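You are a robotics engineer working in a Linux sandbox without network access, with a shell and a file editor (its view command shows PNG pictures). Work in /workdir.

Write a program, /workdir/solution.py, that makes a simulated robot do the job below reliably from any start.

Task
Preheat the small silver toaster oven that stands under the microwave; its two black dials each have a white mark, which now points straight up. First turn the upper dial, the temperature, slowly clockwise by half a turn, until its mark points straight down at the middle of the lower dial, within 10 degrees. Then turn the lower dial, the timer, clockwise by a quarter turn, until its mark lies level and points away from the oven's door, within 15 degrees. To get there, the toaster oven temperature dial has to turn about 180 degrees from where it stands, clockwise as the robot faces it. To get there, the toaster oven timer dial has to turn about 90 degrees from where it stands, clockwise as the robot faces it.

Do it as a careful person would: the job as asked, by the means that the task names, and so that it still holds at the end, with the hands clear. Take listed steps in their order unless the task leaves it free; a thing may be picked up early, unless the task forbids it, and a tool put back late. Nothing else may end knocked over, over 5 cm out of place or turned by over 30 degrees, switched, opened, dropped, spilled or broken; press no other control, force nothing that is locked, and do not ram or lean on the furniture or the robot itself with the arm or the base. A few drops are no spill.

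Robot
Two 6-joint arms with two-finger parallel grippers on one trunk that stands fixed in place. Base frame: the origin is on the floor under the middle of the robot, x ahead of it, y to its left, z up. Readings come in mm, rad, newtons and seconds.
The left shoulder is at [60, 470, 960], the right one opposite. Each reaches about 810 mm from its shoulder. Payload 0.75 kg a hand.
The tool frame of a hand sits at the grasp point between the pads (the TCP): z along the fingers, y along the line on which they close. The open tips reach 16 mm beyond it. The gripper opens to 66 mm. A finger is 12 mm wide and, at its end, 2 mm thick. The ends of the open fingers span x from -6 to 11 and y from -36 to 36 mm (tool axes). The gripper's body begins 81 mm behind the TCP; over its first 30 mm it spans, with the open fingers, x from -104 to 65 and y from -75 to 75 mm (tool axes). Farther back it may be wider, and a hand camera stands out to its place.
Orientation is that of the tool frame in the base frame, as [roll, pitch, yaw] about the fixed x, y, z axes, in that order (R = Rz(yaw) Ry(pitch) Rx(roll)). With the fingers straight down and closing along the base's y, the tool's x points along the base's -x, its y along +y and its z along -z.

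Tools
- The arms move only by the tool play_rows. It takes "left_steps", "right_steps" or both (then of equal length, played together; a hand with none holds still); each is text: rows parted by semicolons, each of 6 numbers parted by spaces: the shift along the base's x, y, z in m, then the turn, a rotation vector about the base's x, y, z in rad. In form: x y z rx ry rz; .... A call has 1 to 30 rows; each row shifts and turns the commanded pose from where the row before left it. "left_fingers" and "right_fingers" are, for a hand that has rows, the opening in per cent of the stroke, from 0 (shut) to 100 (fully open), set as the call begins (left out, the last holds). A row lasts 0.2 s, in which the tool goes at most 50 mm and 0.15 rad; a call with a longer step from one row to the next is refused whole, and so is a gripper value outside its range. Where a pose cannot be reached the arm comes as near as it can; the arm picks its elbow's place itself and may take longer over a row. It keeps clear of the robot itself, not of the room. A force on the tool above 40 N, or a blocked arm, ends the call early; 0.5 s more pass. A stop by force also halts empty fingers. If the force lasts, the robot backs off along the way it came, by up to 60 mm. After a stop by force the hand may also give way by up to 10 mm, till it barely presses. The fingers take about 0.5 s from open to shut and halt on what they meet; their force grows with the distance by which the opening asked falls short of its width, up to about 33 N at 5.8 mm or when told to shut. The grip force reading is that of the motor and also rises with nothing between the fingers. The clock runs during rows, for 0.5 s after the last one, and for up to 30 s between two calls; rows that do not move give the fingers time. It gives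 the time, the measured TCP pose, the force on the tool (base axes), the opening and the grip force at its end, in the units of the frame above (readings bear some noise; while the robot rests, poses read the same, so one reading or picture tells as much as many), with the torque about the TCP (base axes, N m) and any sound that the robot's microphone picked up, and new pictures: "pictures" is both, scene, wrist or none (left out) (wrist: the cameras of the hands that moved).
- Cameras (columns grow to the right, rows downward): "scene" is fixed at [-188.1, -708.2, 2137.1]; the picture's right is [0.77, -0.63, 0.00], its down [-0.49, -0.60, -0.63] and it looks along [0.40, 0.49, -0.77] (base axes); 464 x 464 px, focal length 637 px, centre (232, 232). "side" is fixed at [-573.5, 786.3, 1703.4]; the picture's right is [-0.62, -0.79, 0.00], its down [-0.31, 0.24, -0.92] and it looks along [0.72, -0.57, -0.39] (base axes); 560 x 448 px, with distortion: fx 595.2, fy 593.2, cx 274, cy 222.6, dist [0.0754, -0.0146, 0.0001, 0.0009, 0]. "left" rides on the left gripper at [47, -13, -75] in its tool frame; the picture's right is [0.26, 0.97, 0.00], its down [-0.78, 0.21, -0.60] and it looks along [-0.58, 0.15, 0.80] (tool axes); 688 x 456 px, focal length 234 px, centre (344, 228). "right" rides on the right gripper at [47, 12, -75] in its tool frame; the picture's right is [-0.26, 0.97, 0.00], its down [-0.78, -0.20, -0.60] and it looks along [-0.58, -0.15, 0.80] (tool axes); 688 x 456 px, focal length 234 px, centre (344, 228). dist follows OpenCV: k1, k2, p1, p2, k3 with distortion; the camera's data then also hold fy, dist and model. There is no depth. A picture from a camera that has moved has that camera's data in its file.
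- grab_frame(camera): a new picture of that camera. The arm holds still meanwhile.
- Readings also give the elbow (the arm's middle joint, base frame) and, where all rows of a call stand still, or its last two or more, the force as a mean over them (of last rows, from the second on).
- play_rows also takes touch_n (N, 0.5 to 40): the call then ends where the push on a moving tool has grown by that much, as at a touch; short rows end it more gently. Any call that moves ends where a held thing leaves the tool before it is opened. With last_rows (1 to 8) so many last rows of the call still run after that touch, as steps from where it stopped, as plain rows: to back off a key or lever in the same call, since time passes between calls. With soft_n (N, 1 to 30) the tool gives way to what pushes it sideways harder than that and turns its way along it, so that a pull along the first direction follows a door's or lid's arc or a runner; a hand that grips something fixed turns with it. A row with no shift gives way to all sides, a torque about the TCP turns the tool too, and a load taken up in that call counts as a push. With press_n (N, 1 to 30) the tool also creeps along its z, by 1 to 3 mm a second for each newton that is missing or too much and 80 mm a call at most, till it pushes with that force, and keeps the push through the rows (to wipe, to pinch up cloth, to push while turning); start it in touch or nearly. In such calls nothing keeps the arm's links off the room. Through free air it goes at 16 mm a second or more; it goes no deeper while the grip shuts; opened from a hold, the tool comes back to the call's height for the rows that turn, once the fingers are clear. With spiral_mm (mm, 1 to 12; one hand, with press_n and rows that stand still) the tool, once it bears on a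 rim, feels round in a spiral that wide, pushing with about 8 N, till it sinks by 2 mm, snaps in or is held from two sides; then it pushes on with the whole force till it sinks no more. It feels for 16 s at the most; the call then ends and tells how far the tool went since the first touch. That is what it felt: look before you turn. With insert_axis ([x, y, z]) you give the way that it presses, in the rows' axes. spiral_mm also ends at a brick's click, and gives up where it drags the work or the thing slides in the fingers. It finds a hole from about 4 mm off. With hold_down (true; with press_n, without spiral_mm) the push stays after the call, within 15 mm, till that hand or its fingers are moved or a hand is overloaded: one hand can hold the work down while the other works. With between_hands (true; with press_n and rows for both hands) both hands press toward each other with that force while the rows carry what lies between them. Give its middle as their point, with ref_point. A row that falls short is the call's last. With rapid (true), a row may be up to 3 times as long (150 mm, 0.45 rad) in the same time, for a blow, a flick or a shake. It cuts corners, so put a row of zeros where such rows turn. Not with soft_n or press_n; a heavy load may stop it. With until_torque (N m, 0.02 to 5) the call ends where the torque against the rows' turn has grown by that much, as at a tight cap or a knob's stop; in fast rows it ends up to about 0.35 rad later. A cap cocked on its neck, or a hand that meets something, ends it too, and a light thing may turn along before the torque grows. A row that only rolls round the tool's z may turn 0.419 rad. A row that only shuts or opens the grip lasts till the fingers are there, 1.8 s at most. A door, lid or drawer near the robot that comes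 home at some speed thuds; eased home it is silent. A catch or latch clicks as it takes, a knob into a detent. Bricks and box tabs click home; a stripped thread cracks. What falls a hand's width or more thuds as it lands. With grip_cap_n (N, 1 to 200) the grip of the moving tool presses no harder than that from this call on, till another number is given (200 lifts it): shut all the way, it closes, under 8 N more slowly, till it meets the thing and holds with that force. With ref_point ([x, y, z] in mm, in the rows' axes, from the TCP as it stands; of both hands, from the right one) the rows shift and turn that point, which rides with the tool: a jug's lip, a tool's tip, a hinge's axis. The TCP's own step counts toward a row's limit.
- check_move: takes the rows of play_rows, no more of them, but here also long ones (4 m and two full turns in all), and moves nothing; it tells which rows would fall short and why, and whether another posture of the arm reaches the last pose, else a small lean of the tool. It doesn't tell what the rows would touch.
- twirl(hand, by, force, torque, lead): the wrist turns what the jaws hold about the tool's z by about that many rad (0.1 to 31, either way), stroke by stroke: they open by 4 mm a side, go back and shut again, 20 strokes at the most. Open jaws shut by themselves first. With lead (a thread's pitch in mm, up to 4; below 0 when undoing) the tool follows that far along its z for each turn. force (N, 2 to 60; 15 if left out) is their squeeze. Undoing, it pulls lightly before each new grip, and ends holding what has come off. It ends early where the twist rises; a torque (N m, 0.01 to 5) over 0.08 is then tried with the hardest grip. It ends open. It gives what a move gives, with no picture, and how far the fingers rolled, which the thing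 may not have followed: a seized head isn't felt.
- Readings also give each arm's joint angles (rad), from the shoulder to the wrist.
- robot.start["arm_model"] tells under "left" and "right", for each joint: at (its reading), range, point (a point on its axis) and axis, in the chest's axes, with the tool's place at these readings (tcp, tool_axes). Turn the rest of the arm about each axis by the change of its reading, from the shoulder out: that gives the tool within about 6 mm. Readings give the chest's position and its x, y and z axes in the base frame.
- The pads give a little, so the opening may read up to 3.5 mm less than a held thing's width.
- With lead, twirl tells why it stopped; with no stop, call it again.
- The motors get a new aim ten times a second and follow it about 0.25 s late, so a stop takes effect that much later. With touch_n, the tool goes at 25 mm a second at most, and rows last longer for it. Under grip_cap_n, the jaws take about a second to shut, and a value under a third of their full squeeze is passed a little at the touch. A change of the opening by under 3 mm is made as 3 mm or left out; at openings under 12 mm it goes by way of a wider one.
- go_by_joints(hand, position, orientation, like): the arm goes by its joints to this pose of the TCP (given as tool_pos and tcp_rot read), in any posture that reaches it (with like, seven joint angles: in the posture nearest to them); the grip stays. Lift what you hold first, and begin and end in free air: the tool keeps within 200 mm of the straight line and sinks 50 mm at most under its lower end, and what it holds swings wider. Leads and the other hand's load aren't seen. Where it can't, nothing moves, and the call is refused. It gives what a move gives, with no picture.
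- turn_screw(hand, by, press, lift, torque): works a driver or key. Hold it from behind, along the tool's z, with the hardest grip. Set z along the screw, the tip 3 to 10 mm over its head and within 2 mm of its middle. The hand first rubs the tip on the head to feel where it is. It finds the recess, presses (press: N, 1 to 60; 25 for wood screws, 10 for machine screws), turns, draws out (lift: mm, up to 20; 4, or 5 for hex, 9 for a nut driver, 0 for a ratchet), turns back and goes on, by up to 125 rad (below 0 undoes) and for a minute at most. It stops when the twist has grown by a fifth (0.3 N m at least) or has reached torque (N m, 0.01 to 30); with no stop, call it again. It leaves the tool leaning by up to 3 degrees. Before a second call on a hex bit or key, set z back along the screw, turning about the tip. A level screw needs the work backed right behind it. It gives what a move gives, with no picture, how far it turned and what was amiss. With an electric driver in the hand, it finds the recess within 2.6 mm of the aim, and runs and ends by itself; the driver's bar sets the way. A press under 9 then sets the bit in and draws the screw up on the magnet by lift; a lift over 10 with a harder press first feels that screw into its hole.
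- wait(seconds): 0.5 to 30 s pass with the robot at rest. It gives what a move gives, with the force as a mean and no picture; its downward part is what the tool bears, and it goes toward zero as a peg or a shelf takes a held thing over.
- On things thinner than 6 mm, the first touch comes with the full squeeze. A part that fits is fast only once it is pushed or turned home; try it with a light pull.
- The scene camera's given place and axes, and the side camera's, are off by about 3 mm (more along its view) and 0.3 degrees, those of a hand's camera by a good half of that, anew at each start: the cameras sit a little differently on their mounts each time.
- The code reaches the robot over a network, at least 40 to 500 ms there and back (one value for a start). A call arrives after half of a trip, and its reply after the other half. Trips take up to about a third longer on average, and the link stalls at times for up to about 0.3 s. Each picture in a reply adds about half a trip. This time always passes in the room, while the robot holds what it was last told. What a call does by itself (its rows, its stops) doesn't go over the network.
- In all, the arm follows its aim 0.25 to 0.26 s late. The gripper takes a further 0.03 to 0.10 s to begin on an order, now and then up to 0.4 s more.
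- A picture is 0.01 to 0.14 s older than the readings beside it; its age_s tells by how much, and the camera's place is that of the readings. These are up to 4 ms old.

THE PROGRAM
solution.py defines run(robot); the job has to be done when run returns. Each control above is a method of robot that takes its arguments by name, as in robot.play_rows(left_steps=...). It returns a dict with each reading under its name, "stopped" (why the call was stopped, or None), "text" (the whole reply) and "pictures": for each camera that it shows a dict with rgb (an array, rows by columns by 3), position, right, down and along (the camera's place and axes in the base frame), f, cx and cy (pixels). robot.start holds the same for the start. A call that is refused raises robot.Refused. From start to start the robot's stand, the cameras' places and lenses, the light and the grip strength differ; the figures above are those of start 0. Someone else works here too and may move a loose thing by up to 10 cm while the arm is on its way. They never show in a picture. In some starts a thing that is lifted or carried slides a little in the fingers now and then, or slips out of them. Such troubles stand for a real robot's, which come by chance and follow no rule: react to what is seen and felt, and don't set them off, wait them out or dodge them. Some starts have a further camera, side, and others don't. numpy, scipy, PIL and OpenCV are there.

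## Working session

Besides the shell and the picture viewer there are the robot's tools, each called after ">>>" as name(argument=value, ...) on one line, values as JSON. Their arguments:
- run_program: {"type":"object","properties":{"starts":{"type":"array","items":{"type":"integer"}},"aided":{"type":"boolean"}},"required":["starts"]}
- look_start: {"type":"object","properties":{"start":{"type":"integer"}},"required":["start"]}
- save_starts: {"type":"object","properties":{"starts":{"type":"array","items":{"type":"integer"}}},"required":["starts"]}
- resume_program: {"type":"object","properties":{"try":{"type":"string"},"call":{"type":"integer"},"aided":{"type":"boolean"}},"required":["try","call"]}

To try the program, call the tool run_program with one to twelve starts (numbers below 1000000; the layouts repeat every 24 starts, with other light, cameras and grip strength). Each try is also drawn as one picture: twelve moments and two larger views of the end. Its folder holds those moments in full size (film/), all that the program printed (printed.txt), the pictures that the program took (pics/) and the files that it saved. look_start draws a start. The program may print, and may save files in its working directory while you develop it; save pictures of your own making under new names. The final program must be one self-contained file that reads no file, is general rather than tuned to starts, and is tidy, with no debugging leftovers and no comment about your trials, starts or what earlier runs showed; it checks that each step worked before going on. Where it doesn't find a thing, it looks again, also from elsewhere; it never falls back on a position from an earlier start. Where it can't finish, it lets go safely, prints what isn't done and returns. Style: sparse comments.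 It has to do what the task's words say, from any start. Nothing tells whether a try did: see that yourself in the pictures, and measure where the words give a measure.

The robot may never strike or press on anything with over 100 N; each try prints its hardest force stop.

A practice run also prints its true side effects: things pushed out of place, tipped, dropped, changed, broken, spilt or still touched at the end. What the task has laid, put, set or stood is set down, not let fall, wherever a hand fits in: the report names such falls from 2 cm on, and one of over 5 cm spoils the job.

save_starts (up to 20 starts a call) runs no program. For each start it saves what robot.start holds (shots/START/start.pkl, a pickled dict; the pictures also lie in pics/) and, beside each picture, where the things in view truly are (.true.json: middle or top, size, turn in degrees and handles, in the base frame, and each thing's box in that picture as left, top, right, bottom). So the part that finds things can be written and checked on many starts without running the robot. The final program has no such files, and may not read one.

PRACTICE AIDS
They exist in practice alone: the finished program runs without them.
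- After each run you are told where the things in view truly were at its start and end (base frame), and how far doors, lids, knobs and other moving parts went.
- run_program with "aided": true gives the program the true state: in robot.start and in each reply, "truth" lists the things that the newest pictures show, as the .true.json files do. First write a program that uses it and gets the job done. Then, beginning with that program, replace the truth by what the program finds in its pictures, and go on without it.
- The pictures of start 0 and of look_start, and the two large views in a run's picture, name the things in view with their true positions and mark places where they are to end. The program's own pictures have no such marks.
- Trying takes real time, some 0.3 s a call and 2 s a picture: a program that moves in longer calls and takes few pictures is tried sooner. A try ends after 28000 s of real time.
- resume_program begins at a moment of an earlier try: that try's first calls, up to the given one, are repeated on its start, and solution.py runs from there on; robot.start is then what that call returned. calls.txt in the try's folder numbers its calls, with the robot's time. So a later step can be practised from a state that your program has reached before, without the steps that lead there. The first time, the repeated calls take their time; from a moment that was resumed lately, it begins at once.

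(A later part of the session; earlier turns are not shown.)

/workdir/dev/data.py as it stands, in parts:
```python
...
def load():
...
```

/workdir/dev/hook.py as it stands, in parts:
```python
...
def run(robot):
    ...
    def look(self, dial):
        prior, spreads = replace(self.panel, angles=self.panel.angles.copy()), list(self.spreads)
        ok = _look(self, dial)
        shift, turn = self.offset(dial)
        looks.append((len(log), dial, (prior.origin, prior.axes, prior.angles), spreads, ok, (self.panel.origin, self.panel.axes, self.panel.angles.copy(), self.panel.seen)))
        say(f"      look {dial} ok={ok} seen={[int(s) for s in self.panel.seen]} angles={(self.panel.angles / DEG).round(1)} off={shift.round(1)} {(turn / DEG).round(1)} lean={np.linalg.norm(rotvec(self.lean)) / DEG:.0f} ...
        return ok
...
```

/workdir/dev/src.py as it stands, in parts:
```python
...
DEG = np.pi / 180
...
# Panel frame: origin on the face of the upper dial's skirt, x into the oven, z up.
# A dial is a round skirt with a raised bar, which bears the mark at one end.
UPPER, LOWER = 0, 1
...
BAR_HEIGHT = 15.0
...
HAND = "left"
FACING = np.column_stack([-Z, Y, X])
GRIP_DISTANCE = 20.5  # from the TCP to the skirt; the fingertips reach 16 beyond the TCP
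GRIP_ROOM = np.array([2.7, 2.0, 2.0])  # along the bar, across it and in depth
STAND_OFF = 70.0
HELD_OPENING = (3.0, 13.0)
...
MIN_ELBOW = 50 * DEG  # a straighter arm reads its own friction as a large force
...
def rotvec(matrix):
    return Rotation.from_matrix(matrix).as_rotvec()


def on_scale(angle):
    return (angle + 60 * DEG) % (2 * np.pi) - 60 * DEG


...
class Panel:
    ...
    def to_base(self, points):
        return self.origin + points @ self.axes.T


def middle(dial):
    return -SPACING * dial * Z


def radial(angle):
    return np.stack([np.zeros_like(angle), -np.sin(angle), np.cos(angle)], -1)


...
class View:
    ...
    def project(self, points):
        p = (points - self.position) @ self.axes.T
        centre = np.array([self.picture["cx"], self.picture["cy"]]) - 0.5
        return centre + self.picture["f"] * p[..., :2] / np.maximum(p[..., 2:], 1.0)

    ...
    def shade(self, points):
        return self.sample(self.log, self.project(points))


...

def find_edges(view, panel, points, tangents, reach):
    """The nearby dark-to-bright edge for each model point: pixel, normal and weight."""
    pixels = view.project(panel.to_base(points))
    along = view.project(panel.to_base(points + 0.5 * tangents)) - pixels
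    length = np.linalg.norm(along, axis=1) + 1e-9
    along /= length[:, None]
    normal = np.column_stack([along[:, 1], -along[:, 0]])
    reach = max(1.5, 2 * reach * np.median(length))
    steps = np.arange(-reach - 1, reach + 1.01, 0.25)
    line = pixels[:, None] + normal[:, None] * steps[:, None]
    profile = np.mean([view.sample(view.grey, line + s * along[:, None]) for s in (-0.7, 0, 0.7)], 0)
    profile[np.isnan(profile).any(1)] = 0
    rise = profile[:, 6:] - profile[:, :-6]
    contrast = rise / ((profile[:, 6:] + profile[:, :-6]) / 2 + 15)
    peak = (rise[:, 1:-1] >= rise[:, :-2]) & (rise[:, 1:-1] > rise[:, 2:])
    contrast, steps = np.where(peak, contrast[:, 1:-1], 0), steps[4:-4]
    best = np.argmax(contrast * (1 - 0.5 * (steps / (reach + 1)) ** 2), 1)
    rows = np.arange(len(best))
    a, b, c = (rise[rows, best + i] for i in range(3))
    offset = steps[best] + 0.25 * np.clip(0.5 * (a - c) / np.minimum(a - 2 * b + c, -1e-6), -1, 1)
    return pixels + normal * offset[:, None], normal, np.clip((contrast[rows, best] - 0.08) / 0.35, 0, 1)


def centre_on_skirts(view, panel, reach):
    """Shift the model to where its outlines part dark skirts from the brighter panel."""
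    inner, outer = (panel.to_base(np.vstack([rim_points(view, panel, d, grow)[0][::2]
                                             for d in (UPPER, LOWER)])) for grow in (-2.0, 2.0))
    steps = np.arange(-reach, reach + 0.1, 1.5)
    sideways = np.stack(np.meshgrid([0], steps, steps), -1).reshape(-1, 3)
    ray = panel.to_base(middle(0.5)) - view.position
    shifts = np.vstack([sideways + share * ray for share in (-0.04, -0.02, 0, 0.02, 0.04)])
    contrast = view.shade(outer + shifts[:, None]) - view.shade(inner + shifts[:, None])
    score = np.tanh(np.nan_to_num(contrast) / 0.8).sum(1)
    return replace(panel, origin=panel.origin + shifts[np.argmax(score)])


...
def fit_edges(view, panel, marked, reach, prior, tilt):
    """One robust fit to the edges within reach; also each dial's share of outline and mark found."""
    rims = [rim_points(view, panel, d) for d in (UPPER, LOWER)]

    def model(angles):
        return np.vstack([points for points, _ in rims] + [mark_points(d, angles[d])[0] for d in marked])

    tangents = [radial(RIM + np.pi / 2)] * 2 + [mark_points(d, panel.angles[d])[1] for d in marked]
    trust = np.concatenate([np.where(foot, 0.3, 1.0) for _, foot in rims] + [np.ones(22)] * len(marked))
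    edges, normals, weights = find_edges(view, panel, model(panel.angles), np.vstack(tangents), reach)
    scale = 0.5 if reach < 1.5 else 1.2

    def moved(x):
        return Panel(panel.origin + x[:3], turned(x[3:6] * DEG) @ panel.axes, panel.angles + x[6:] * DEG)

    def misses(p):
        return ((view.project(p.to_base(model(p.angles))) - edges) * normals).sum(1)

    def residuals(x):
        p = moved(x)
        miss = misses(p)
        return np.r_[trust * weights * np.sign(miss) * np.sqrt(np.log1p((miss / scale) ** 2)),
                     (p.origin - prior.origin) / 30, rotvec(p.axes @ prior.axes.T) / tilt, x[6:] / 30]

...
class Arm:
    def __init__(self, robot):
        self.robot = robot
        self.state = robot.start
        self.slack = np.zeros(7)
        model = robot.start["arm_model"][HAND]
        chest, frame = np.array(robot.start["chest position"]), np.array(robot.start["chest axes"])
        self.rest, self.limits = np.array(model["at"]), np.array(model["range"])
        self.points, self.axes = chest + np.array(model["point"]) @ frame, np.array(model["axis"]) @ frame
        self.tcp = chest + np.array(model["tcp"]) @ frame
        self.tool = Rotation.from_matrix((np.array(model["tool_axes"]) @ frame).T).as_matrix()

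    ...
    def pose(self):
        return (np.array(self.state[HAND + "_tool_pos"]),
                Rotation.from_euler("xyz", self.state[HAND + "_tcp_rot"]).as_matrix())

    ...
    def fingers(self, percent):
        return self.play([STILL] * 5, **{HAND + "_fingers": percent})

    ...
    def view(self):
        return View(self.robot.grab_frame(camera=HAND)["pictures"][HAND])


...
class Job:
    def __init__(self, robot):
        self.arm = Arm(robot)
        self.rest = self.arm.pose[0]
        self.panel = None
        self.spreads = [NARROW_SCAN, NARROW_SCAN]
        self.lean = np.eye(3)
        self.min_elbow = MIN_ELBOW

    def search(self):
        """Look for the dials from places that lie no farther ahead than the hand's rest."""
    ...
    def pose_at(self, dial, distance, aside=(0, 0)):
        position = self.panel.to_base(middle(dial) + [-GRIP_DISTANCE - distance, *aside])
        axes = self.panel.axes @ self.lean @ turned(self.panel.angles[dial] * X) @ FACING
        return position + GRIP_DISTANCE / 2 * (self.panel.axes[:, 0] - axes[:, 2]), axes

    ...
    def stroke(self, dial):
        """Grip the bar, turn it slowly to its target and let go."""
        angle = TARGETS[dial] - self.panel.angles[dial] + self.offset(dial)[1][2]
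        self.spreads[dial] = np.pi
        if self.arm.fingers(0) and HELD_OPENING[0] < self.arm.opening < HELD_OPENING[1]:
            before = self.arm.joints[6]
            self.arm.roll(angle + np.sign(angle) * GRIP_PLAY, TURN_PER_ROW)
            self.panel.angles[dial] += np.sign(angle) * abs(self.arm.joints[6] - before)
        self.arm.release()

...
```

```bash
cd /workdir && ls runs/008_start9/pics | head -30; python3 - <<'EOF'
import pickle, numpy as np, cv2, sys
sys.path.insert(0,'dev')
from src import *
tiles=[]
for run,idx in (('008_start9',2),('008_start9',3),('008_start17',2),('008_start24',3),('008_start22',2),('008_start15',2)):
    start,log,looks=pickle.load(open(f'runs/{run}/log.pkl','rb'))
    l=looks[idx]; pic=log[l[0]-1][2]['pictures']['left']
    v=View(pic); P=Panel(*l[5])
    c=v.project(P.to_base(middle(l[1])-5*X))
    im=np.asarray(pic['rgb']).astype(np.float32)
    x,y=int(c[0]),int(c[1])
    t=im[y-70:y+70,x-70:x+70]
    t=255*(t/255)**0.5
    tiles.append(cv2.resize(t,None,fx=3,fy=3,interpolation=cv2.INTER_CUBIC))
m=np.vstack([np.hstack(tiles[:3]),np.hstack(tiles[3:])])
cv2.imwrite('pics/hub.png',np.clip(m,0,255).astype(np.uint8)[...,::-1])
EOF
```

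```text
000_left.json
000_left.png
000_right.json
000_right.png
000_scene.json
000_scene.png
000_side.json
000_side.png
004_left.json
004_left.png
006_left.json
006_left.png
009_left.json
009_left.png
011_left.json
011_left.png
014_left.json
014_left.png
019_left.json
019_left.png
021_left.json
021_left.png
024_left.json
024_left.png
029_left.json
029_left.png
031_left.json
031_left.png
034_left.json
034_left.png
```

View /workdir/pics/hub.png

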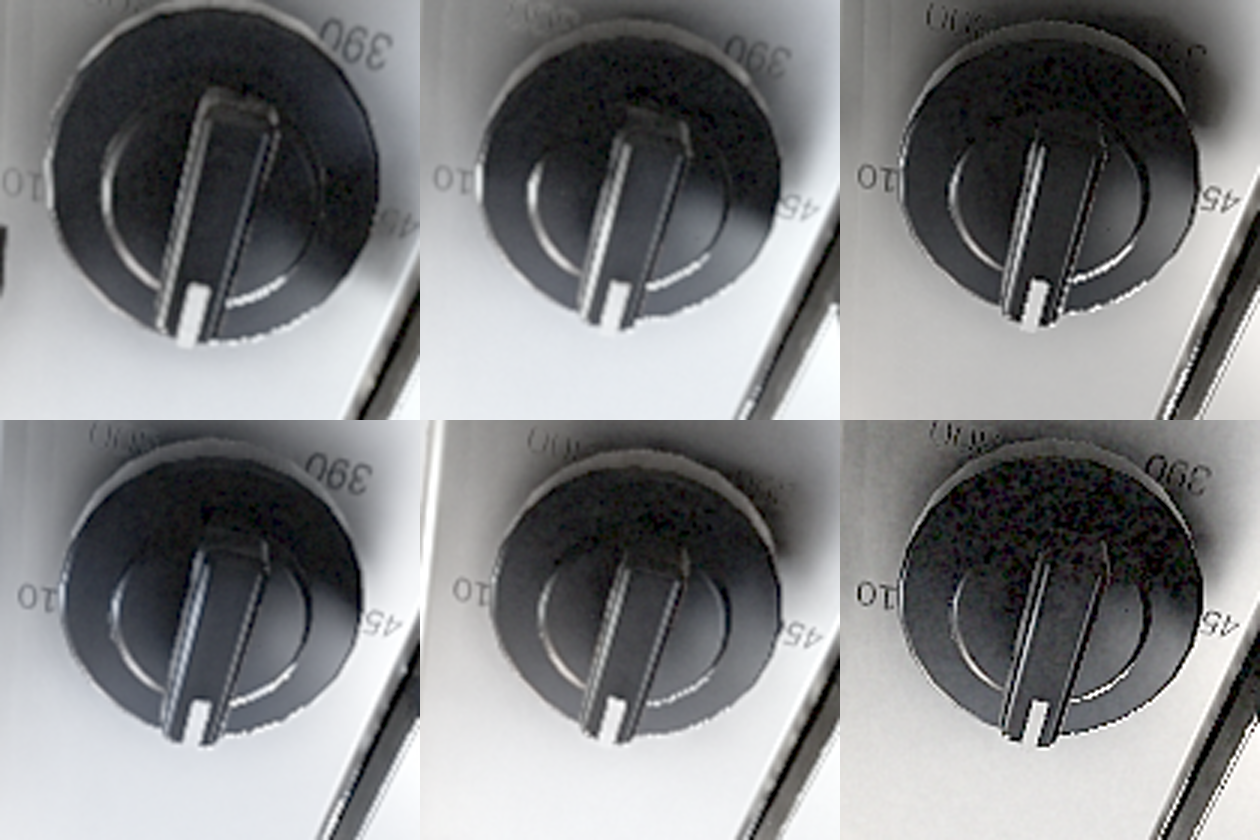

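```bash
cd /workdir && cat > dev/t8.py <<'EOF'
import pickle, numpy as np, cv2, sys, glob
sys.path.insert(0,'dev')
from src import *
np.set_printoptions(suppress=True, linewidth=200, precision=1)
hs=np.arange(-1,7.1,0.25); rs=np.arange(12,18,0.25)
ang=np.r_[np.arange(30,150,5),np.arange(210,330,5)]*DEG
tot=0
for run in sorted(glob.glob('runs/00[68]_*')):
    start,log,looks=pickle.load(open(f'{run}/log.pkl','rb'))
    S=0; out=[]
    for l in looks:
        if l[0]<len(log) and log[l[0]][1].get('left_fingers')==0:
            pic=log[l[0]-1][2]['pictures']['left']; v=View(pic); P=Panel(*l[5])
            pts=middle(l[1])-hs[:,None,None,None]*X+rs[None,:,None,None]*radial(ang)[None,None]
            sh=v.shade(P.to_base(pts)).mean(-1); S=S+sh
            o=log[l[0]-1][2]
            st=log[l[0]-2][2]
            tcp=(np.array(st['left_tool_pos'])-P.origin)@P.axes
            out.append((round(-tcp[0],1), log[l[0]][2]['left_opening']))
    i,j=np.unravel_index(np.argmax(S),S.shape)
    print(run,'h',hs[i],'r',rs[j],[(float(a),b) for a,b in out])
    tot=tot+S/len(out)
i,j=np.unravel_index(np.argmax(tot),tot.shape); print(hs[i],rs[j])
EOF
python3 dev/t8.py
python3 - <<'EOF'
import pickle, numpy as np, cv2, sys, glob
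sys.path.insert(0,'/workdir/dev')
from src import *
tiles=[]
for run in ('008_start9','008_start22','008_start31','008_start24','008_start14','008_start16'):
    start,log,looks=pickle.load(open(f'/workdir/runs/{run}/log.pkl','rb'))
    l=[l for l in looks if l[0]<len(log) and log[l[0]][1].get('left_fingers')==0][0]
    pic=log[l[0]-1][2]['pictures']['left']; v=View(pic); st=log[l[0]-2][2]
    R=Rotation.from_euler('xyz',st['left_tcp_rot']).as_matrix(); p=np.array(st['left_tool_pos'])
    im=np.asarray(pic['rgb']).astype(np.float32)
    x0,y0=200,150
    t=cv2.resize(255*(im[y0:y0+130,x0:x0+210]/255)**0.6,None,fx=3,fy=3,interpolation=cv2.INTER_CUBIC)
    for q in ([6,33,16],[-6,33,16],[6,-33,16],[-6,-33,16],[0,0,0],[0,0,16]):
        c=(v.project(p+R@np.array(q,float))-[x0,y0]+0.5)*3-0.5
        cv2.circle(t,(int(round(c[0])),int(round(c[1]))),3,(255,0,0),-1)
    tiles.append(t)
m=np.vstack([np.hstack(tiles[i:i+2]) for i in (0,2,4)])
cv2.imwrite('/workdir/pics/tips.png',np.clip(m,0,255).astype(np.uint8)[...,::-1])
EOF
```

```text
runs/006_start10 h 2.5 r 14.5 [(19.9, 9.2), (20.4, 8.8)]
runs/006_start6 h 7.0 r 12.0 [(20.6, 9.0), (19.6, 8.8)]
runs/006_start7 h 6.75 r 12.0 [(20.9, 9.1), (20.7, 8.9)]
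runs/006_start8 h 6.5 r 12.0 [(19.7, 8.9), (19.0, 8.9)]
runs/008_start14 h 4.75 r 13.5 [(20.0, 9.2), (20.5, 8.8)]
runs/008_start15 h 1.5 r 14.75 [(20.2, 29.5), (20.9, 9.0), (20.9, 29.5), (21.1, 9.0)]
runs/008_start16 h 4.75 r 13.25 [(19.7, 9.4), (19.1, 8.8)]
runs/008_start17 h 1.5 r 14.75 [(19.7, 29.4), (19.1, 29.4), (19.4, 29.4), (19.2, 29.4), (20.6, 8.9), (19.3, 29.7), (21.1, 8.9)]
runs/008_start21 h 4.75 r 13.25 [(20.1, 9.8), (20.4, 8.9)]
runs/008_start22 h 7.0 r 12.0 [(19.7, 29.7), (21.7, 19.8), (18.4, 19.8), (21.1, 19.8), (21.9, 19.8), (21.6, 19.8)]
runs/008_start24 h 6.75 r 12.0 [(19.7, 8.8), (21.2, 8.8)]
runs/008_start25 h 7.0 r 12.0 [(21.2, 9.1), (21.7, 9.0)]
runs/008_start29 h 1.5 r 14.75 [(19.7, 9.7), (20.7, 8.9)]
runs/008_start31 h 5.5 r 12.75 [(20.8, 29.5), (19.9, 19.8), (20.5, 20.2), (20.8, 20.0), (20.6, 21.3), (21.5, 20.0)]
runs/008_start34 h 3.25 r 14.0 [(18.6, 29.4), (21.1, 9.1), (19.2, 29.4), (20.2, 8.9)]
runs/008_start9 h 2.5 r 14.5 [(20.6, 29.4), (20.4, 29.8), (19.8, 29.8), (20.5, 29.4), (21.0, 29.4), (19.9, 29.8)]
7.0 12.0
```

View /workdir/pics/tips.png

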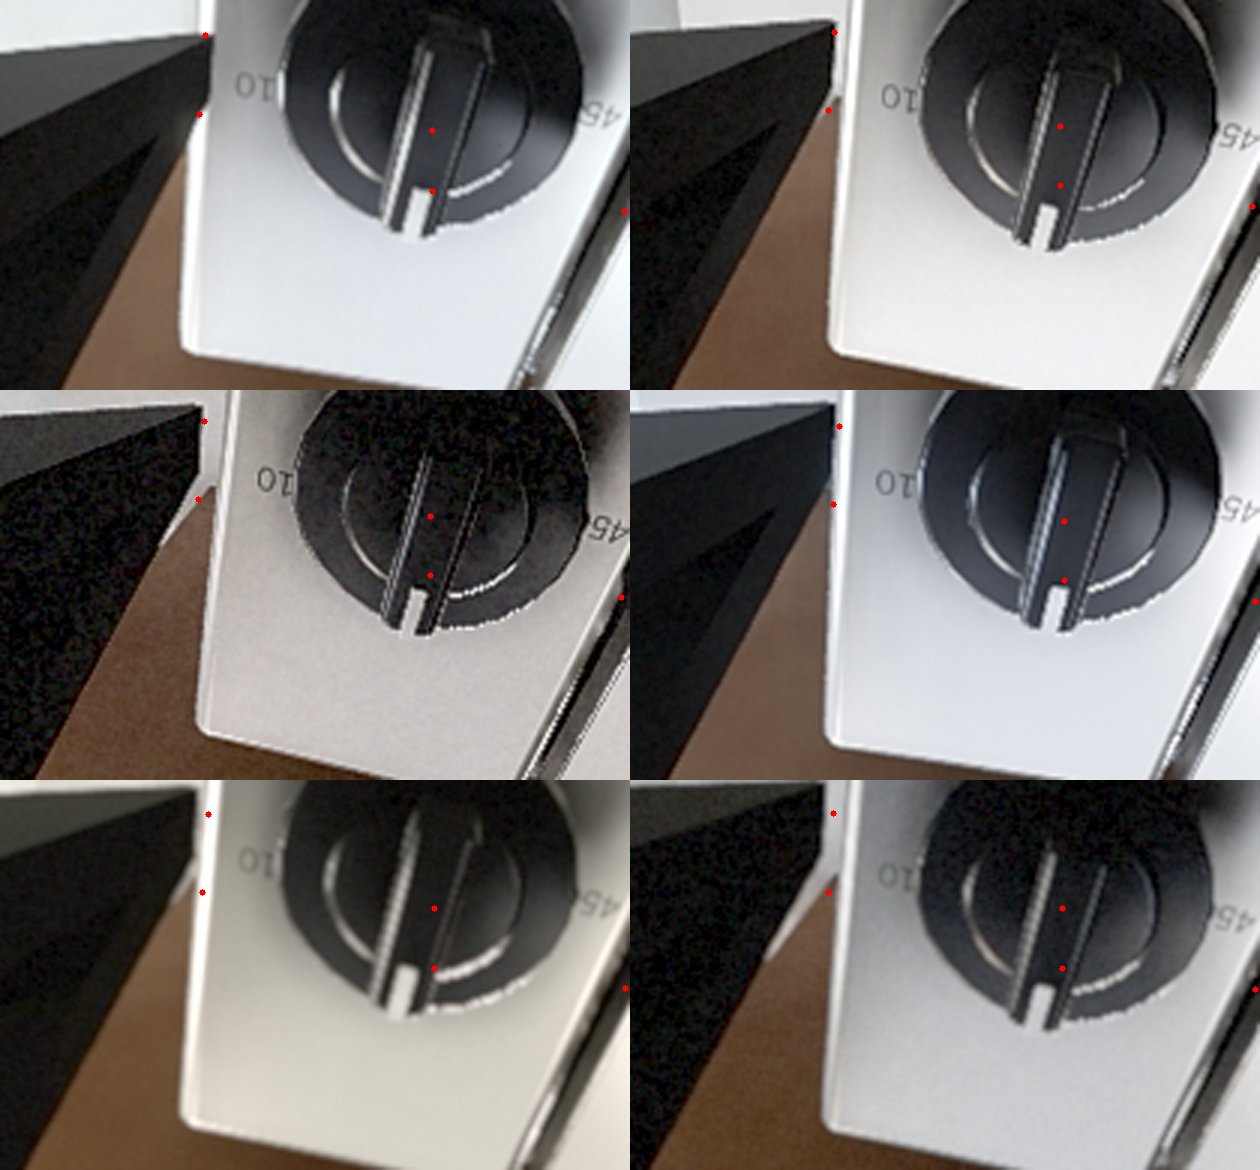

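```bash
cd /workdir && python3 - <<'EOF'
import pickle, numpy as np, cv2, sys, glob
sys.path.insert(0,'/workdir/dev')
from src import *
run='008_start24'
start,log,looks=pickle.load(open(f'/workdir/runs/{run}/log.pkl','rb'))
ims=[np.asarray(start['pictures']['left']['rgb'])]+[np.asarray(o['pictures']['left']['rgb']) for n,k,o in log if n=='grab_frame']
mx=np.max(ims,0)
def g(im): return (255*(im/255.)**0.6).astype(np.uint8)
m=np.vstack([np.hstack([g(ims[0]),g(ims[1])]),np.hstack([g(ims[2]),g(mx)])])
cv2.imwrite('pics/fingers.png',m[...,::-1])
np.save('dev/fmax24.npy',mx)
EOF
```

```text
(no output)
```

View /workdir/pics/fingers.png

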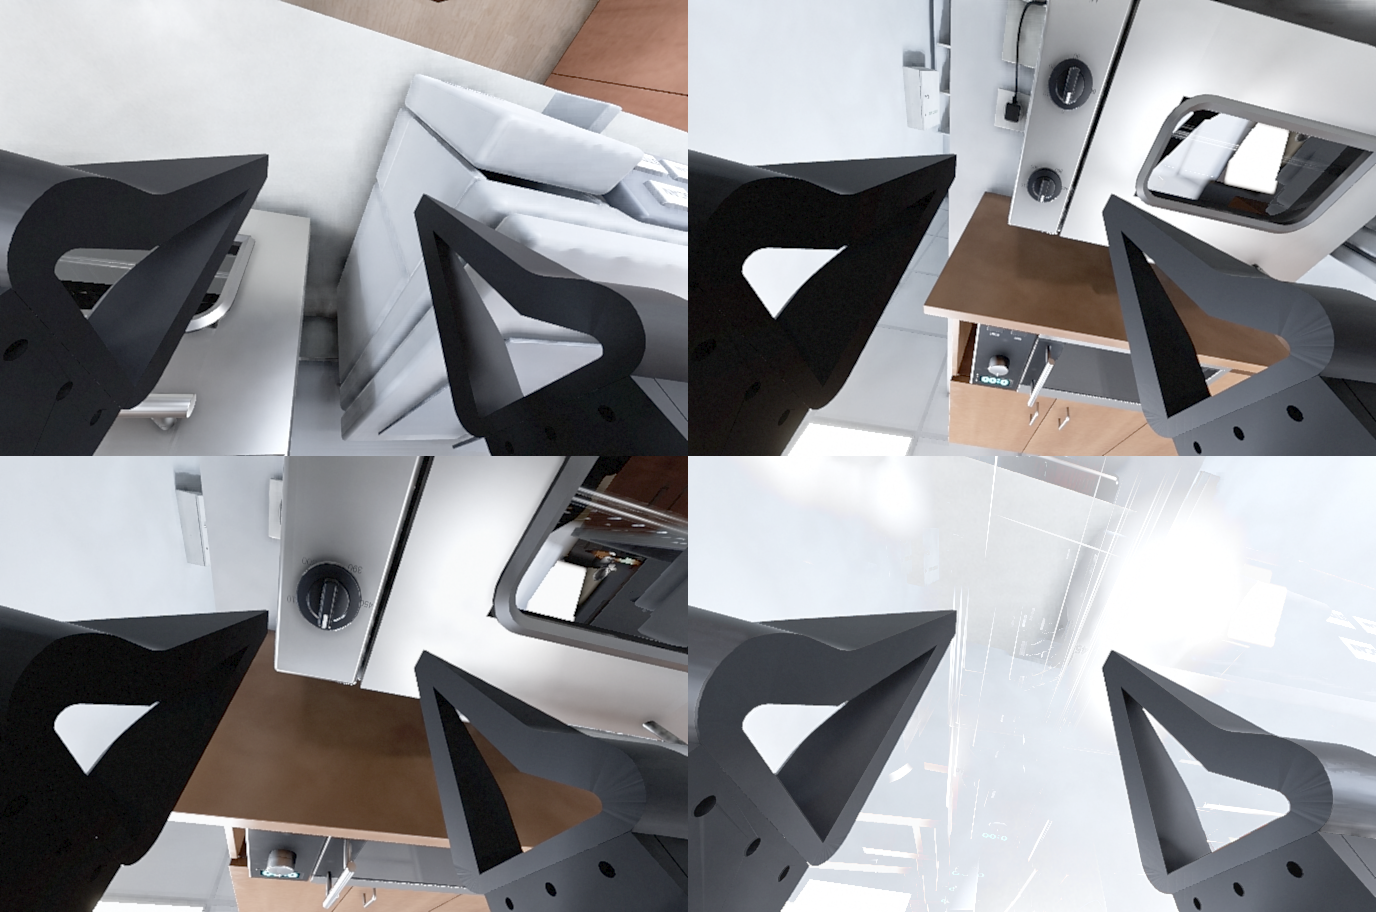

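```bash
cd /workdir && cat > dev/t9.py <<'EOF'
import pickle, numpy as np, cv2, sys, glob, os
sys.path.insert(0,'dev')
from src import *
np.set_printoptions(suppress=True, linewidth=200, precision=2)
items=[]
def tool_view(start, rgb):
    pic=dict(start['pictures']['left'])
    R=Rotation.from_euler('xyz',start['left_tcp_rot']).as_matrix(); p=np.array(start['left_tool_pos'])
    pic['position']=(np.array(pic['position'])-p)@R
    for k in ('right','down','along'): pic[k]=np.array(pic[k])@R
    pic['rgb']=rgb
    return View(pic)
done=set()
for run in sorted(glob.glob('runs/00[68]_*')):
    start,log,looks=pickle.load(open(f'{run}/log.pkl','rb'))
    ims=[np.asarray(start['pictures']['left']['rgb'])]+[np.asarray(o['pictures']['left']['rgb']) for n,k,o in log if n=='grab_frame'][:2]
    items.append((run,tool_view(start,np.max(ims,0)))); done.add(run.split('start')[1])
for d in sorted(glob.glob('shots/*')):
    if os.path.basename(d) in done: continue
    s=pickle.load(open(d+'/start.pkl','rb')); items.append((d,tool_view(s,s['pictures']['left']['rgb'])))
print(items[0][1].position, items[0][1].axes)
def outline(sh):
    c=np.array([[sh[0],sh[1],-14],[sh[2],sh[3],16],[sh[4],33,16],[sh[5],33,-24]])
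    P=[];T=[]
    for side in (1,-1):
        cc=(c*[1,side,1])[::side]
        for a,b,ts in zip(cc[:-1],cc[1:],(np.linspace(.08,.92,10),np.linspace(.25,.75,4),np.linspace(.08,.92,10))):
            P+= [a+(b-a)*t for t in ts]; T+=[(b-a)/np.linalg.norm(b-a)]*len(ts)
    return np.array(P),np.array(T)
sh=np.array([10,52,6,35,-6,-6.])
v=items[10][1]
P,T=outline(sh)
im=np.asarray(v.picture['rgb']).copy()
for q in v.project(P): cv2.circle(im,(int(q[0]),int(q[1])),1,(255,0,0),-1)
cv2.imwrite('pics/fo.png',cv2.resize(im[100:400,100:600],None,fx=2.5,fy=2.5)[...,::-1])
pickle.dump([(n,v.picture) for n,v in items],open('dev/fingers.pkl','wb'))
EOF
python3 dev/t9.py
```

```text
[ 47.3  -12.71 -75.3 ] [[ 0.26  0.97  0.  ]
 [-0.77  0.21 -0.6 ]
 [-0.58  0.15  0.8 ]]
```

View /workdir/pics/fo.png

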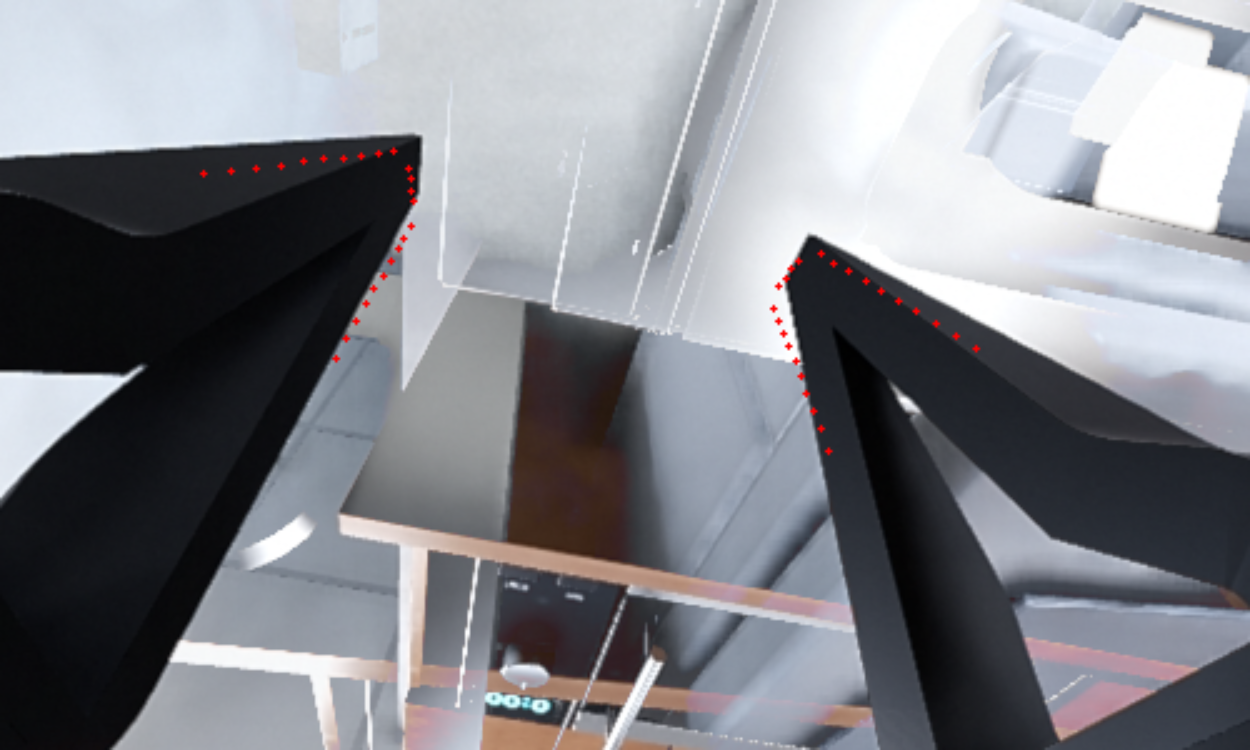

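```bash
cd /workdir && cat > dev/t10.py <<'EOF'
import pickle, numpy as np, cv2, sys, glob, os
sys.path.insert(0,'dev')
from src import *
np.set_printoptions(suppress=True, linewidth=200, precision=2)
items=[(n,View(p)) for n,p in pickle.load(open('dev/fingers.pkl','rb'))]
def outline(sh):
    c=np.array([[sh[0],sh[1],-14],[sh[2],sh[3],16],[sh[4],sh[6],16],[sh[5],sh[7],-24]])
    P=[];T=[]
    for side in (1,-1):
        cc=(c*[1,side,1])[::side]
        for a,b,ts in zip(cc[:-1],cc[1:],(np.linspace(.08,.92,10),np.linspace(.25,.75,4),np.linspace(.08,.92,10))):
            P+= [a+(b-a)*t for t in ts]; T+=[(b-a)/np.linalg.norm(b-a)]*len(ts)
    return np.array(P),np.array(T)
sh0=np.array([13,52,6.5,35,-3,-6.,33,33]); sh=sh0.copy()
shifts=np.zeros((len(items),3))
def fr(s): return Panel(s,np.eye(3),None)
# sign of tangent
P,T=outline(sh); v=items[0][1]
w=[find_edges(v,fr(np.zeros(3)),P,s*T,4)[2].sum() for s in (1,-1)]; print(w); sg=1 if w[0]>w[1] else -1
for reach in (6,5,3,2,1.5,1,1):
    P,T=outline(sh)
    E=[find_edges(v,fr(s),P,sg*T,reach) for (n,v),s in zip(items,shifts)]
    def res(x):
        P,_=outline(x[:8]); S=x[8:].reshape(-1,3)
        r=[]
        for (n,v),s,(e,nn,w) in zip(items,S,E):
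            m=((v.project(P+s)-e)*nn).sum(1); sc=0.25*reach+0.2
            r.append(w*np.sign(m)*np.sqrt(np.log1p((m/sc)**2)))
        return np.r_[np.concatenate(r),S.ravel()/6,S.mean(0)*30,(x[:8]-sh0)/5]
    x=least_squares(res,np.r_[sh,shifts.ravel()],max_nfev=8).x
    sh,shifts=x[:8],x[8:].reshape(-1,3)
    print(reach,sh,shifts.std(0))
P,T=outline(sh)
for (n,v),s,(e,nn,w) in zip(items,shifts,E):
    m=((v.project(P+s)-e)*nn).sum(1)
    print(n,s,'inl %.2f'%np.mean((np.abs(m)<0.7)&(w>0.1)),'rms %.2f'%np.sqrt(np.median(m**2)))
EOF
python3 dev/t10.py
```

```text
[np.float32(1.5626608), np.float32(48.0)]
6 [ 13.56  50.41   8.56  33.38  -1.84 -13.43  33.13  35.95] [1.46 1.19 1.78]
5 [ 13.78  49.89   8.76  33.06  -1.39 -15.47  32.93  36.67] [1.42 1.16 1.7 ]
3 [ 13.84  49.7    8.79  33.05  -1.39 -15.63  32.93  36.74] [1.43 1.16 1.71]
2 [ 13.81  49.81   8.79  33.05  -1.4  -15.67  32.93  36.77] [1.43 1.16 1.72]
1.5 [ 13.8   49.85   8.8   33.05  -1.4  -15.69  32.93  36.78] [1.43 1.16 1.71]
1 [ 13.77  49.95   8.8   33.05  -1.41 -15.71  32.93  36.79] [1.43 1.16 1.72]
1 [ 13.78  49.93   8.8   33.05  -1.41 -15.71  32.93  36.79] [1.43 1.16 1.72]
runs/006_start10 [-0.99  0.79  0.26] inl 0.98 rms 0.08
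runs/006_start6 [-0.41  1.57 -1.95] inl 1.00 rms 0.26
runs/006_start7 [ 0.55  0.03 -1.4 ] inl 1.00 rms 0.13
runs/006_start8 [-0.11 -0.86 -2.61] inl 1.00 rms 0.16
runs/008_start14 [ 1.94 -0.55 -2.12] inl 0.94 rms 0.18
runs/008_start15 [-1.5   1.44  1.71] inl 1.00 rms 0.15
runs/008_start16 [ 2.21 -0.49 -2.54] inl 0.98 rms 0.10
runs/008_start17 [-0.02 -0.56  1.16] inl 0.94 rms 0.22
runs/008_start21 [-0.04  1.51 -1.44] inl 1.00 rms 0.14
runs/008_start22 [-1.1   0.01  2.02] inl 0.92 rms 0.26
runs/008_start24 [ 0.66  0.   -0.71] inl 1.00 rms 0.20
runs/008_start25 [-0.06 -1.28 -1.47] inl 0.98 rms 0.15
runs/008_start29 [ 1.11  0.19 -1.12] inl 0.98 rms 0.15
runs/008_start31 [-1.14 -1.    3.33] inl 0.98 rms 0.09
runs/008_start34 [-1.74  0.35  1.34] inl 0.94 rms 0.12
runs/008_start9 [-3.25  1.44  1.15] inl 0.85 rms 0.27
shots/0 [-0.88 -0.44 -0.23] inl 0.94 rms 0.19
shots/1 [ 2.83 -0.12  0.07] inl 1.00 rms 0.09
shots/11 [-0.69 -2.56  0.46] inl 1.00 rms 0.10
shots/12 [-1.69 -0.65  1.21] inl 1.00 rms 0.13
shots/13 [-0.19  0.95  0.05] inl 0.98 rms 0.18
shots/18 [ 1.7   0.01 -1.17] inl 0.94 rms 0.14
shots/19 [-0.59 -0.78  0.95] inl 0.96 rms 0.14
shots/2 [-1.9   0.3   1.61] inl 1.00 rms 0.11
shots/20 [ 0.18 -0.4   0.12] inl 0.98 rms 0.10
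shots/23 [ 0.78  1.22 -0.84] inl 0.98 rms 0.16
shots/26 [ 0.19 -0.37 -2.75] inl 0.94 rms 0.25
shots/27 [-1.29  0.6   1.03] inl 0.94 rms 0.18
shots/28 [-0.78 -0.3   0.98] inl 0.96 rms 0.22
shots/3 [ 1.52  1.38 -0.25] inl 0.98 rms 0.10
shots/30 [ 1.57  0.93 -2.34] inl 0.98 rms 0.11
shots/32 [-0.67 -0.65  1.52] inl 1.00 rms 0.13
shots/33 [-1.34  0.64  1.61] inl 0.98 rms 0.11
shots/35 [-0.16 -0.7  -0.3 ] inl 1.00 rms 0.11
shots/36 [ 0.24 -1.71  1.7 ] inl 1.00 rms 0.10
shots/37 [-1.46  0.2   0.88] inl 0.98 rms 0.15
shots/38 [ 0.39 -0.73 -1.94] inl 0.98 rms 0.15
shots/39 [-2.11  3.09  3.02] inl 0.98 rms 0.08
shots/4 [-0.62  0.77 -0.64] inl 0.94 rms 0.13
shots/40 [ 1.83  0.02 -1.17] inl 0.96 rms 0.16
shots/41 [-0.74  1.45  3.14] inl 1.00 rms 0.10
shots/42 [-3.82  2.82 -1.39] inl 0.90 rms 0.14
shots/43 [-0.17 -1.17 -0.41] inl 0.96 rms 0.09
shots/44 [ 0.33  0.39 -2.2 ] inl 0.98 rms 0.08
shots/45 [ 2.14 -1.53 -0.52] inl 0.98 rms 0.12
shots/46 [ 0.52 -0.46  0.46] inl 0.98 rms 0.11
shots/47 [ 1.24 -0.29  1.1 ] inl 1.00 rms 0.13
shots/48 [-1.38 -0.58  1.13] inl 0.90 rms 0.23
shots/49 [ 2.04  0.11 -3.56] inl 0.98 rms 0.13
shots/5 [ 0.73  0.42 -2.26] inl 0.98 rms 0.11
shots/50 [-0.48 -0.69  0.4 ] inl 1.00 rms 0.15
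shots/51 [-1.7   0.45  3.2 ] inl 0.96 rms 0.11
shots/52 [1.35 2.7  1.66] inl 0.98 rms 0.09
shots/53 [-1.51 -2.7  -0.07] inl 0.98 rms 0.13
shots/54 [ 0.94 -1.35 -2.25] inl 0.98 rms 0.17
shots/55 [ 1.48 -1.55  1.12] inl 0.98 rms 0.15
shots/56 [ 0.31  0.48 -0.17] inl 1.00 rms 0.11
shots/57 [ 1.   -1.63  3.12] inl 0.92 rms 0.19
shots/58 [ 3.28 -0.23 -3.22] inl 1.00 rms 0.16
shots/59 [1.48 1.2  1.32] inl 0.98 rms 0.10
```

```bash
cd /workdir && python3 - <<'EOF'
s=open('dev/src.py').read()
def rep(a,b):
    global s
    assert s.count(a)==1,(a,s.count(a))
    s=s.replace(a,b)
rep('''# A dial is a round skirt with a raised bar, which bears the mark at one end.''',
    '''# A dial is a round skirt with a low hub and a raised bar, which bears the mark at one end.''')
rep('''GRIP_DISTANCE = 20.5  # from the TCP to the skirt; the fingertips reach 16 beyond the TCP
GRIP_ROOM = np.array([2.7, 2.0, 2.0])  # along the bar, across it and in depth
''','''FINGER_OUTLINE = np.array([[13.8, 49.9, -14], [8.8, 33, 16], [-1.4, 33, 16], [-15.7, 36.8, -24]])
GRIP_DISTANCE = 23.3  # from the TCP to the skirt: the fingertips take the bar and clear the hub
GRIP_ROOM = np.array([2.5, 2.0, 1.7])  # along the bar, across it and in depth
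''')
rep('''def find_edges(view, panel, points, tangents, reach):
    """The nearby dark-to-bright edge for each model point: pixel, normal and weight."""
    pixels = view.project(panel.to_base(points))
    along = view.project(panel.to_base(points + 0.5 * tangents)) - pixels
''','''def find_edges(view, points, tangents, reach):
    """The nearby dark-to-bright edge for each model point: pixel, normal and weight."""
    pixels = view.project(points)
    along = view.project(points + 0.5 * tangents) - pixels
''')
rep('''    edges, normals, weights = find_edges(view, panel, model(panel.angles), np.vstack(tangents), reach)
''','''    edges, normals, weights = find_edges(view, panel.to_base(model(panel.angles)),
                                         np.vstack(tangents) @ panel.axes.T, reach)
''')
rep('''        miss = misses(p)
        return np.r_[trust * weights * np.sign(miss) * np.sqrt(np.log1p((miss / scale) ** 2)),
                     (p.origin''','''        return np.r_[trust * weights * softened(misses(p) / scale),
                     (p.origin''')
rep('''def on_scale(angle):''','''def softened(miss):
    return np.sign(miss) * np.sqrt(np.log1p(miss ** 2))


def on_scale(angle):''')
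rep('''def centre_on_skirts(''','''def mount_error(view, position, axes):
    """How far the open fingers appear from their true place, in tool axes, or None."""
    points, tangents = [], []
    for corners in (FINGER_OUTLINE[::-1], FINGER_OUTLINE * [1, -1, 1]):
        for a, b, count in zip(corners, corners[1:], (10, 4, 10)):
            points += list(np.linspace(a, b, count + 2)[1:-1])
            tangents += [axes @ (b - a) / np.linalg.norm(b - a)] * count
    error = np.zeros(3)

    def outline(shift):
        return position + (points + shift) @ axes.T

    def misses(shift):
        return ((view.project(outline(shift)) - edges) * normals).sum(1)

    for reach in (7.0, 4.0, 2.0, 1.0):
        edges, normals, weights = find_edges(view, outline(error), np.array(tangents), reach)
        error = least_squares(lambda x: np.r_[weights * softened(3 * misses(x) / reach), x / 6], error).x
    return error if np.mean((weights > 0.1) & (np.abs(misses(error)) < 1)) > 0.8 else None


def centre_on_skirts(''')
rep('''        self.slack = np.zeros(7)
        model =''','''        self.slack = np.zeros(7)
        self.brightest = robot.start["pictures"][HAND]["rgb"]
        self.mount = None
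        model =''')
rep('''        return View(self.robot.grab_frame(camera=HAND)["pictures"][HAND])
''','''        """A picture, with the camera's place corrected by where it shows the fingers."""
        picture = self.robot.grab_frame(camera=HAND)["pictures"][HAND]
        if self.mount is None:
            self.brightest = np.maximum(self.brightest, picture["rgb"])
            self.mount = mount_error(View({**picture, "rgb": self.brightest}), *self.pose)
        view = View(picture)
        if self.mount is not None:
            view.position = view.position - self.pose[1] @ self.mount
        return view
''')
rep('''        self.min_elbow = MIN_ELBOW
''','''        self.min_elbow = MIN_ELBOW
        self.grip_distance = GRIP_DISTANCE
''')
rep('''[-GRIP_DISTANCE - distance, *aside]''','''[-self.grip_distance - distance, *aside]''')
rep('''position + GRIP_DISTANCE / 2 * (''','''position + (self.grip_distance - BAR_HEIGHT) * (''')
rep('''        if self.arm.fingers(0) and HELD_OPENING[0] < self.arm.opening < HELD_OPENING[1]:
            before''','''        shut = self.arm.fingers(0)
        if self.arm.opening > HELD_OPENING[1]:  # caught on the hub
            self.grip_distance += 2
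        elif self.arm.opening < HELD_OPENING[0]:  # shut in front of the bar
            self.grip_distance = max(self.grip_distance - 3, GRIP_DISTANCE - 6)
        elif shut:
            before''')
open('dev/src.py','w').write(s)
EOF
cat > dev/t11.py <<'EOF'
import pickle, numpy as np, sys, time
sys.path.insert(0,'dev')
from src import *
np.set_printoptions(suppress=True, linewidth=200, precision=2)
items=pickle.load(open('dev/fingers.pkl','rb'))
t=time.time(); R=[mount_error(View(p),np.zeros(3),np.eye(3)) for n,p in items]; print((time.time()-t)/len(R))
print([n for (n,p),r in zip(items,R) if r is None])
for (n,p),r in list(zip(items,R))[:16]: print(n,r)
A=np.array([r for r in R if r is not None]); print(A.mean(0),A.std(0))
# larger mount errors than any seen
rng=np.random.default_rng(0); bad=0; none=0; N=0
for (n,p),r in zip(items,R):
    if r is None: continue
    for k in range(4):
        target=rng.normal(size=3)*[2.8,2.4,3.4]
        q=dict(p); q['position']=p['position']-r+target
        e=mount_error(View(q),np.zeros(3),np.eye(3)); N+=1
        if e is None: none+=1; print('none',n,target)
        elif np.abs(e-target).max()>0.5: bad+=1; print('bad',n,target,e)
print(N,none,bad)
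EOF
python3 dev/t11.py
```

```text
0.028690743446350097
[]
runs/006_start10 [-1.04  0.8   0.36]
runs/006_start6 [-0.47  1.58 -1.91]
runs/006_start7 [ 0.52  0.05 -1.31]
runs/006_start8 [-0.17 -0.86 -2.48]
runs/008_start14 [ 1.9  -0.53 -2.  ]
runs/008_start15 [-1.56  1.46  1.85]
runs/008_start16 [ 2.18 -0.48 -2.47]
runs/008_start17 [-0.06 -0.55  1.38]
runs/008_start21 [-0.08  1.53 -1.33]
runs/008_start22 [-1.18  0.03  2.14]
runs/008_start24 [ 0.6   0.02 -0.62]
runs/008_start25 [-0.1  -1.27 -1.36]
runs/008_start29 [ 1.06  0.21 -1.03]
runs/008_start31 [-1.19 -0.99  3.43]
runs/008_start34 [-1.78  0.36  1.44]
runs/008_start9 [-3.3   1.46  1.24]
[-0.04  0.03  0.1 ] [1.43 1.17 1.72]
240 0 0
```

```bash
cd /workdir && python3 - <<'EOF'
s=open('dev/hook.py').read()
if 'mount' not in s:
    s=s.replace('''lean={np.linalg.norm(rotvec(self.lean)) / DEG:.0f}''','''lean={np.linalg.norm(rotvec(self.lean)) / DEG:.0f} mount={None if self.arm.mount is None else self.arm.mount.round(1)}''')
    open('dev/hook.py','w').write(s)
EOF
cat dev/src.py dev/hook.py > solution.py; python3 -c "import solution" && sed -n '/^class Job/,$p' dev/src.py | sed -n 30,110p
```

```text
        panel = fit_panel(view, self.panel, self.spreads, 1.5 * DEG)
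        if not panel.seen[dial]:
            panel = find_panel(view, self.panel.angles, self.spreads)
        if panel:
            self.panel = panel
            self.spreads = [NARROW_SCAN if seen else s for seen, s in zip(panel.seen, self.spreads)]
        return panel is not None

    def pose_at(self, dial, distance, aside=(0, 0)):
        position = self.panel.to_base(middle(dial) + [-self.grip_distance - distance, *aside])
        axes = self.panel.axes @ self.lean @ turned(self.panel.angles[dial] * X) @ FACING
        return position + (self.grip_distance - BAR_HEIGHT) * (self.panel.axes[:, 0] - axes[:, 2]), axes

    def offset(self, dial):
        """Where the grip on the bar lies from the hand: shift and turn, in the hand's axes."""
        position, axes = self.pose_at(dial, 0)
        here, facing = self.arm.pose
        return (position - here) @ facing, rotvec(facing.T @ axes)

    def roll_to(self, angle):
        """Large rolls are made on the spot, the way round that the wrist can go."""
        camera_side = self.arm.pose[1][:, 0]
        change = angle - on_scale(np.arctan2(camera_side[1], -camera_side[2]))
        if abs(change) > 30 * DEG and not self.arm.roll(change, 15 * DEG):
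            raise Failed("the wrist was stopped")

    def survey(self, dial):
        """Stand off from a dial and read it, from other places if need be."""
        for lost in (False, True):
            if lost:
                self.roll_to(0)
                self.search()
            for farther, aside in ((0, (0, 0)), (40, (30, 0)), (40, (-30, 20))):
                self.roll_to(self.panel.angles[dial])
                if self.arm.move(*self.pose_at(dial, STAND_OFF + farther, aside)) and self.look(dial):
                    return
        raise Failed(f"the {NAMES[dial]} could not be read")

    def choose_lean(self, dial):
        """Swing the wrist a little towards the shoulder where the arm would be nearly straight."""
        towards = np.sign(self.panel.origin[1] - self.arm.points[1][1])
        for angle in np.linspace(0, MAX_LEAN, 9):
            self.lean = turned(towards * angle * Z)
            with suppress(Failed):
                if self.arm.inverse(*self.pose_at(dial, 0), self.arm.joints)[3] > self.min_elbow:
                    return

    def reach(self, dial):
        """Bring the open fingers round the bar, looking after each step."""
        self.roll_to(self.panel.angles[dial])
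        self.choose_lean(dial)
        for step in range(8):
            if not self.arm.move(*self.pose_at(dial, 0 if step else 30), speed=6 if step else 12):
                self.min_elbow += 4 * DEG
                return False
            if not self.look(dial):
                return False
            shift, turn = self.offset(dial)
            if np.abs(shift / GRIP_ROOM).max() < (1 if step < 4 else 1.5) and np.abs(turn).max() < 2.5 * DEG:
                return True
        return False

    def stroke(self, dial):
        """Grip the bar, turn it slowly to its target and let go."""
        angle = TARGETS[dial] - self.panel.angles[dial] + self.offset(dial)[1][2]
        self.spreads[dial] = np.pi
        shut = self.arm.fingers(0)
        if self.arm.opening > HELD_OPENING[1]:  # caught on the hub
            self.grip_distance += 2
        elif self.arm.opening < HELD_OPENING[0]:  # shut in front of the bar
            self.grip_distance = max(self.grip_distance - 3, GRIP_DISTANCE - 6)
        elif shut:
            before = self.arm.joints[6]
            self.arm.roll(angle + np.sign(angle) * GRIP_PLAY, TURN_PER_ROW)
            self.panel.angles[dial] += np.sign(angle) * abs(self.arm.joints[6] - before)
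        self.arm.release()

    def miss(self, dial):
        return abs(self.panel.angles[dial] - TARGETS[dial])

    def set_dial(self, dial):
```

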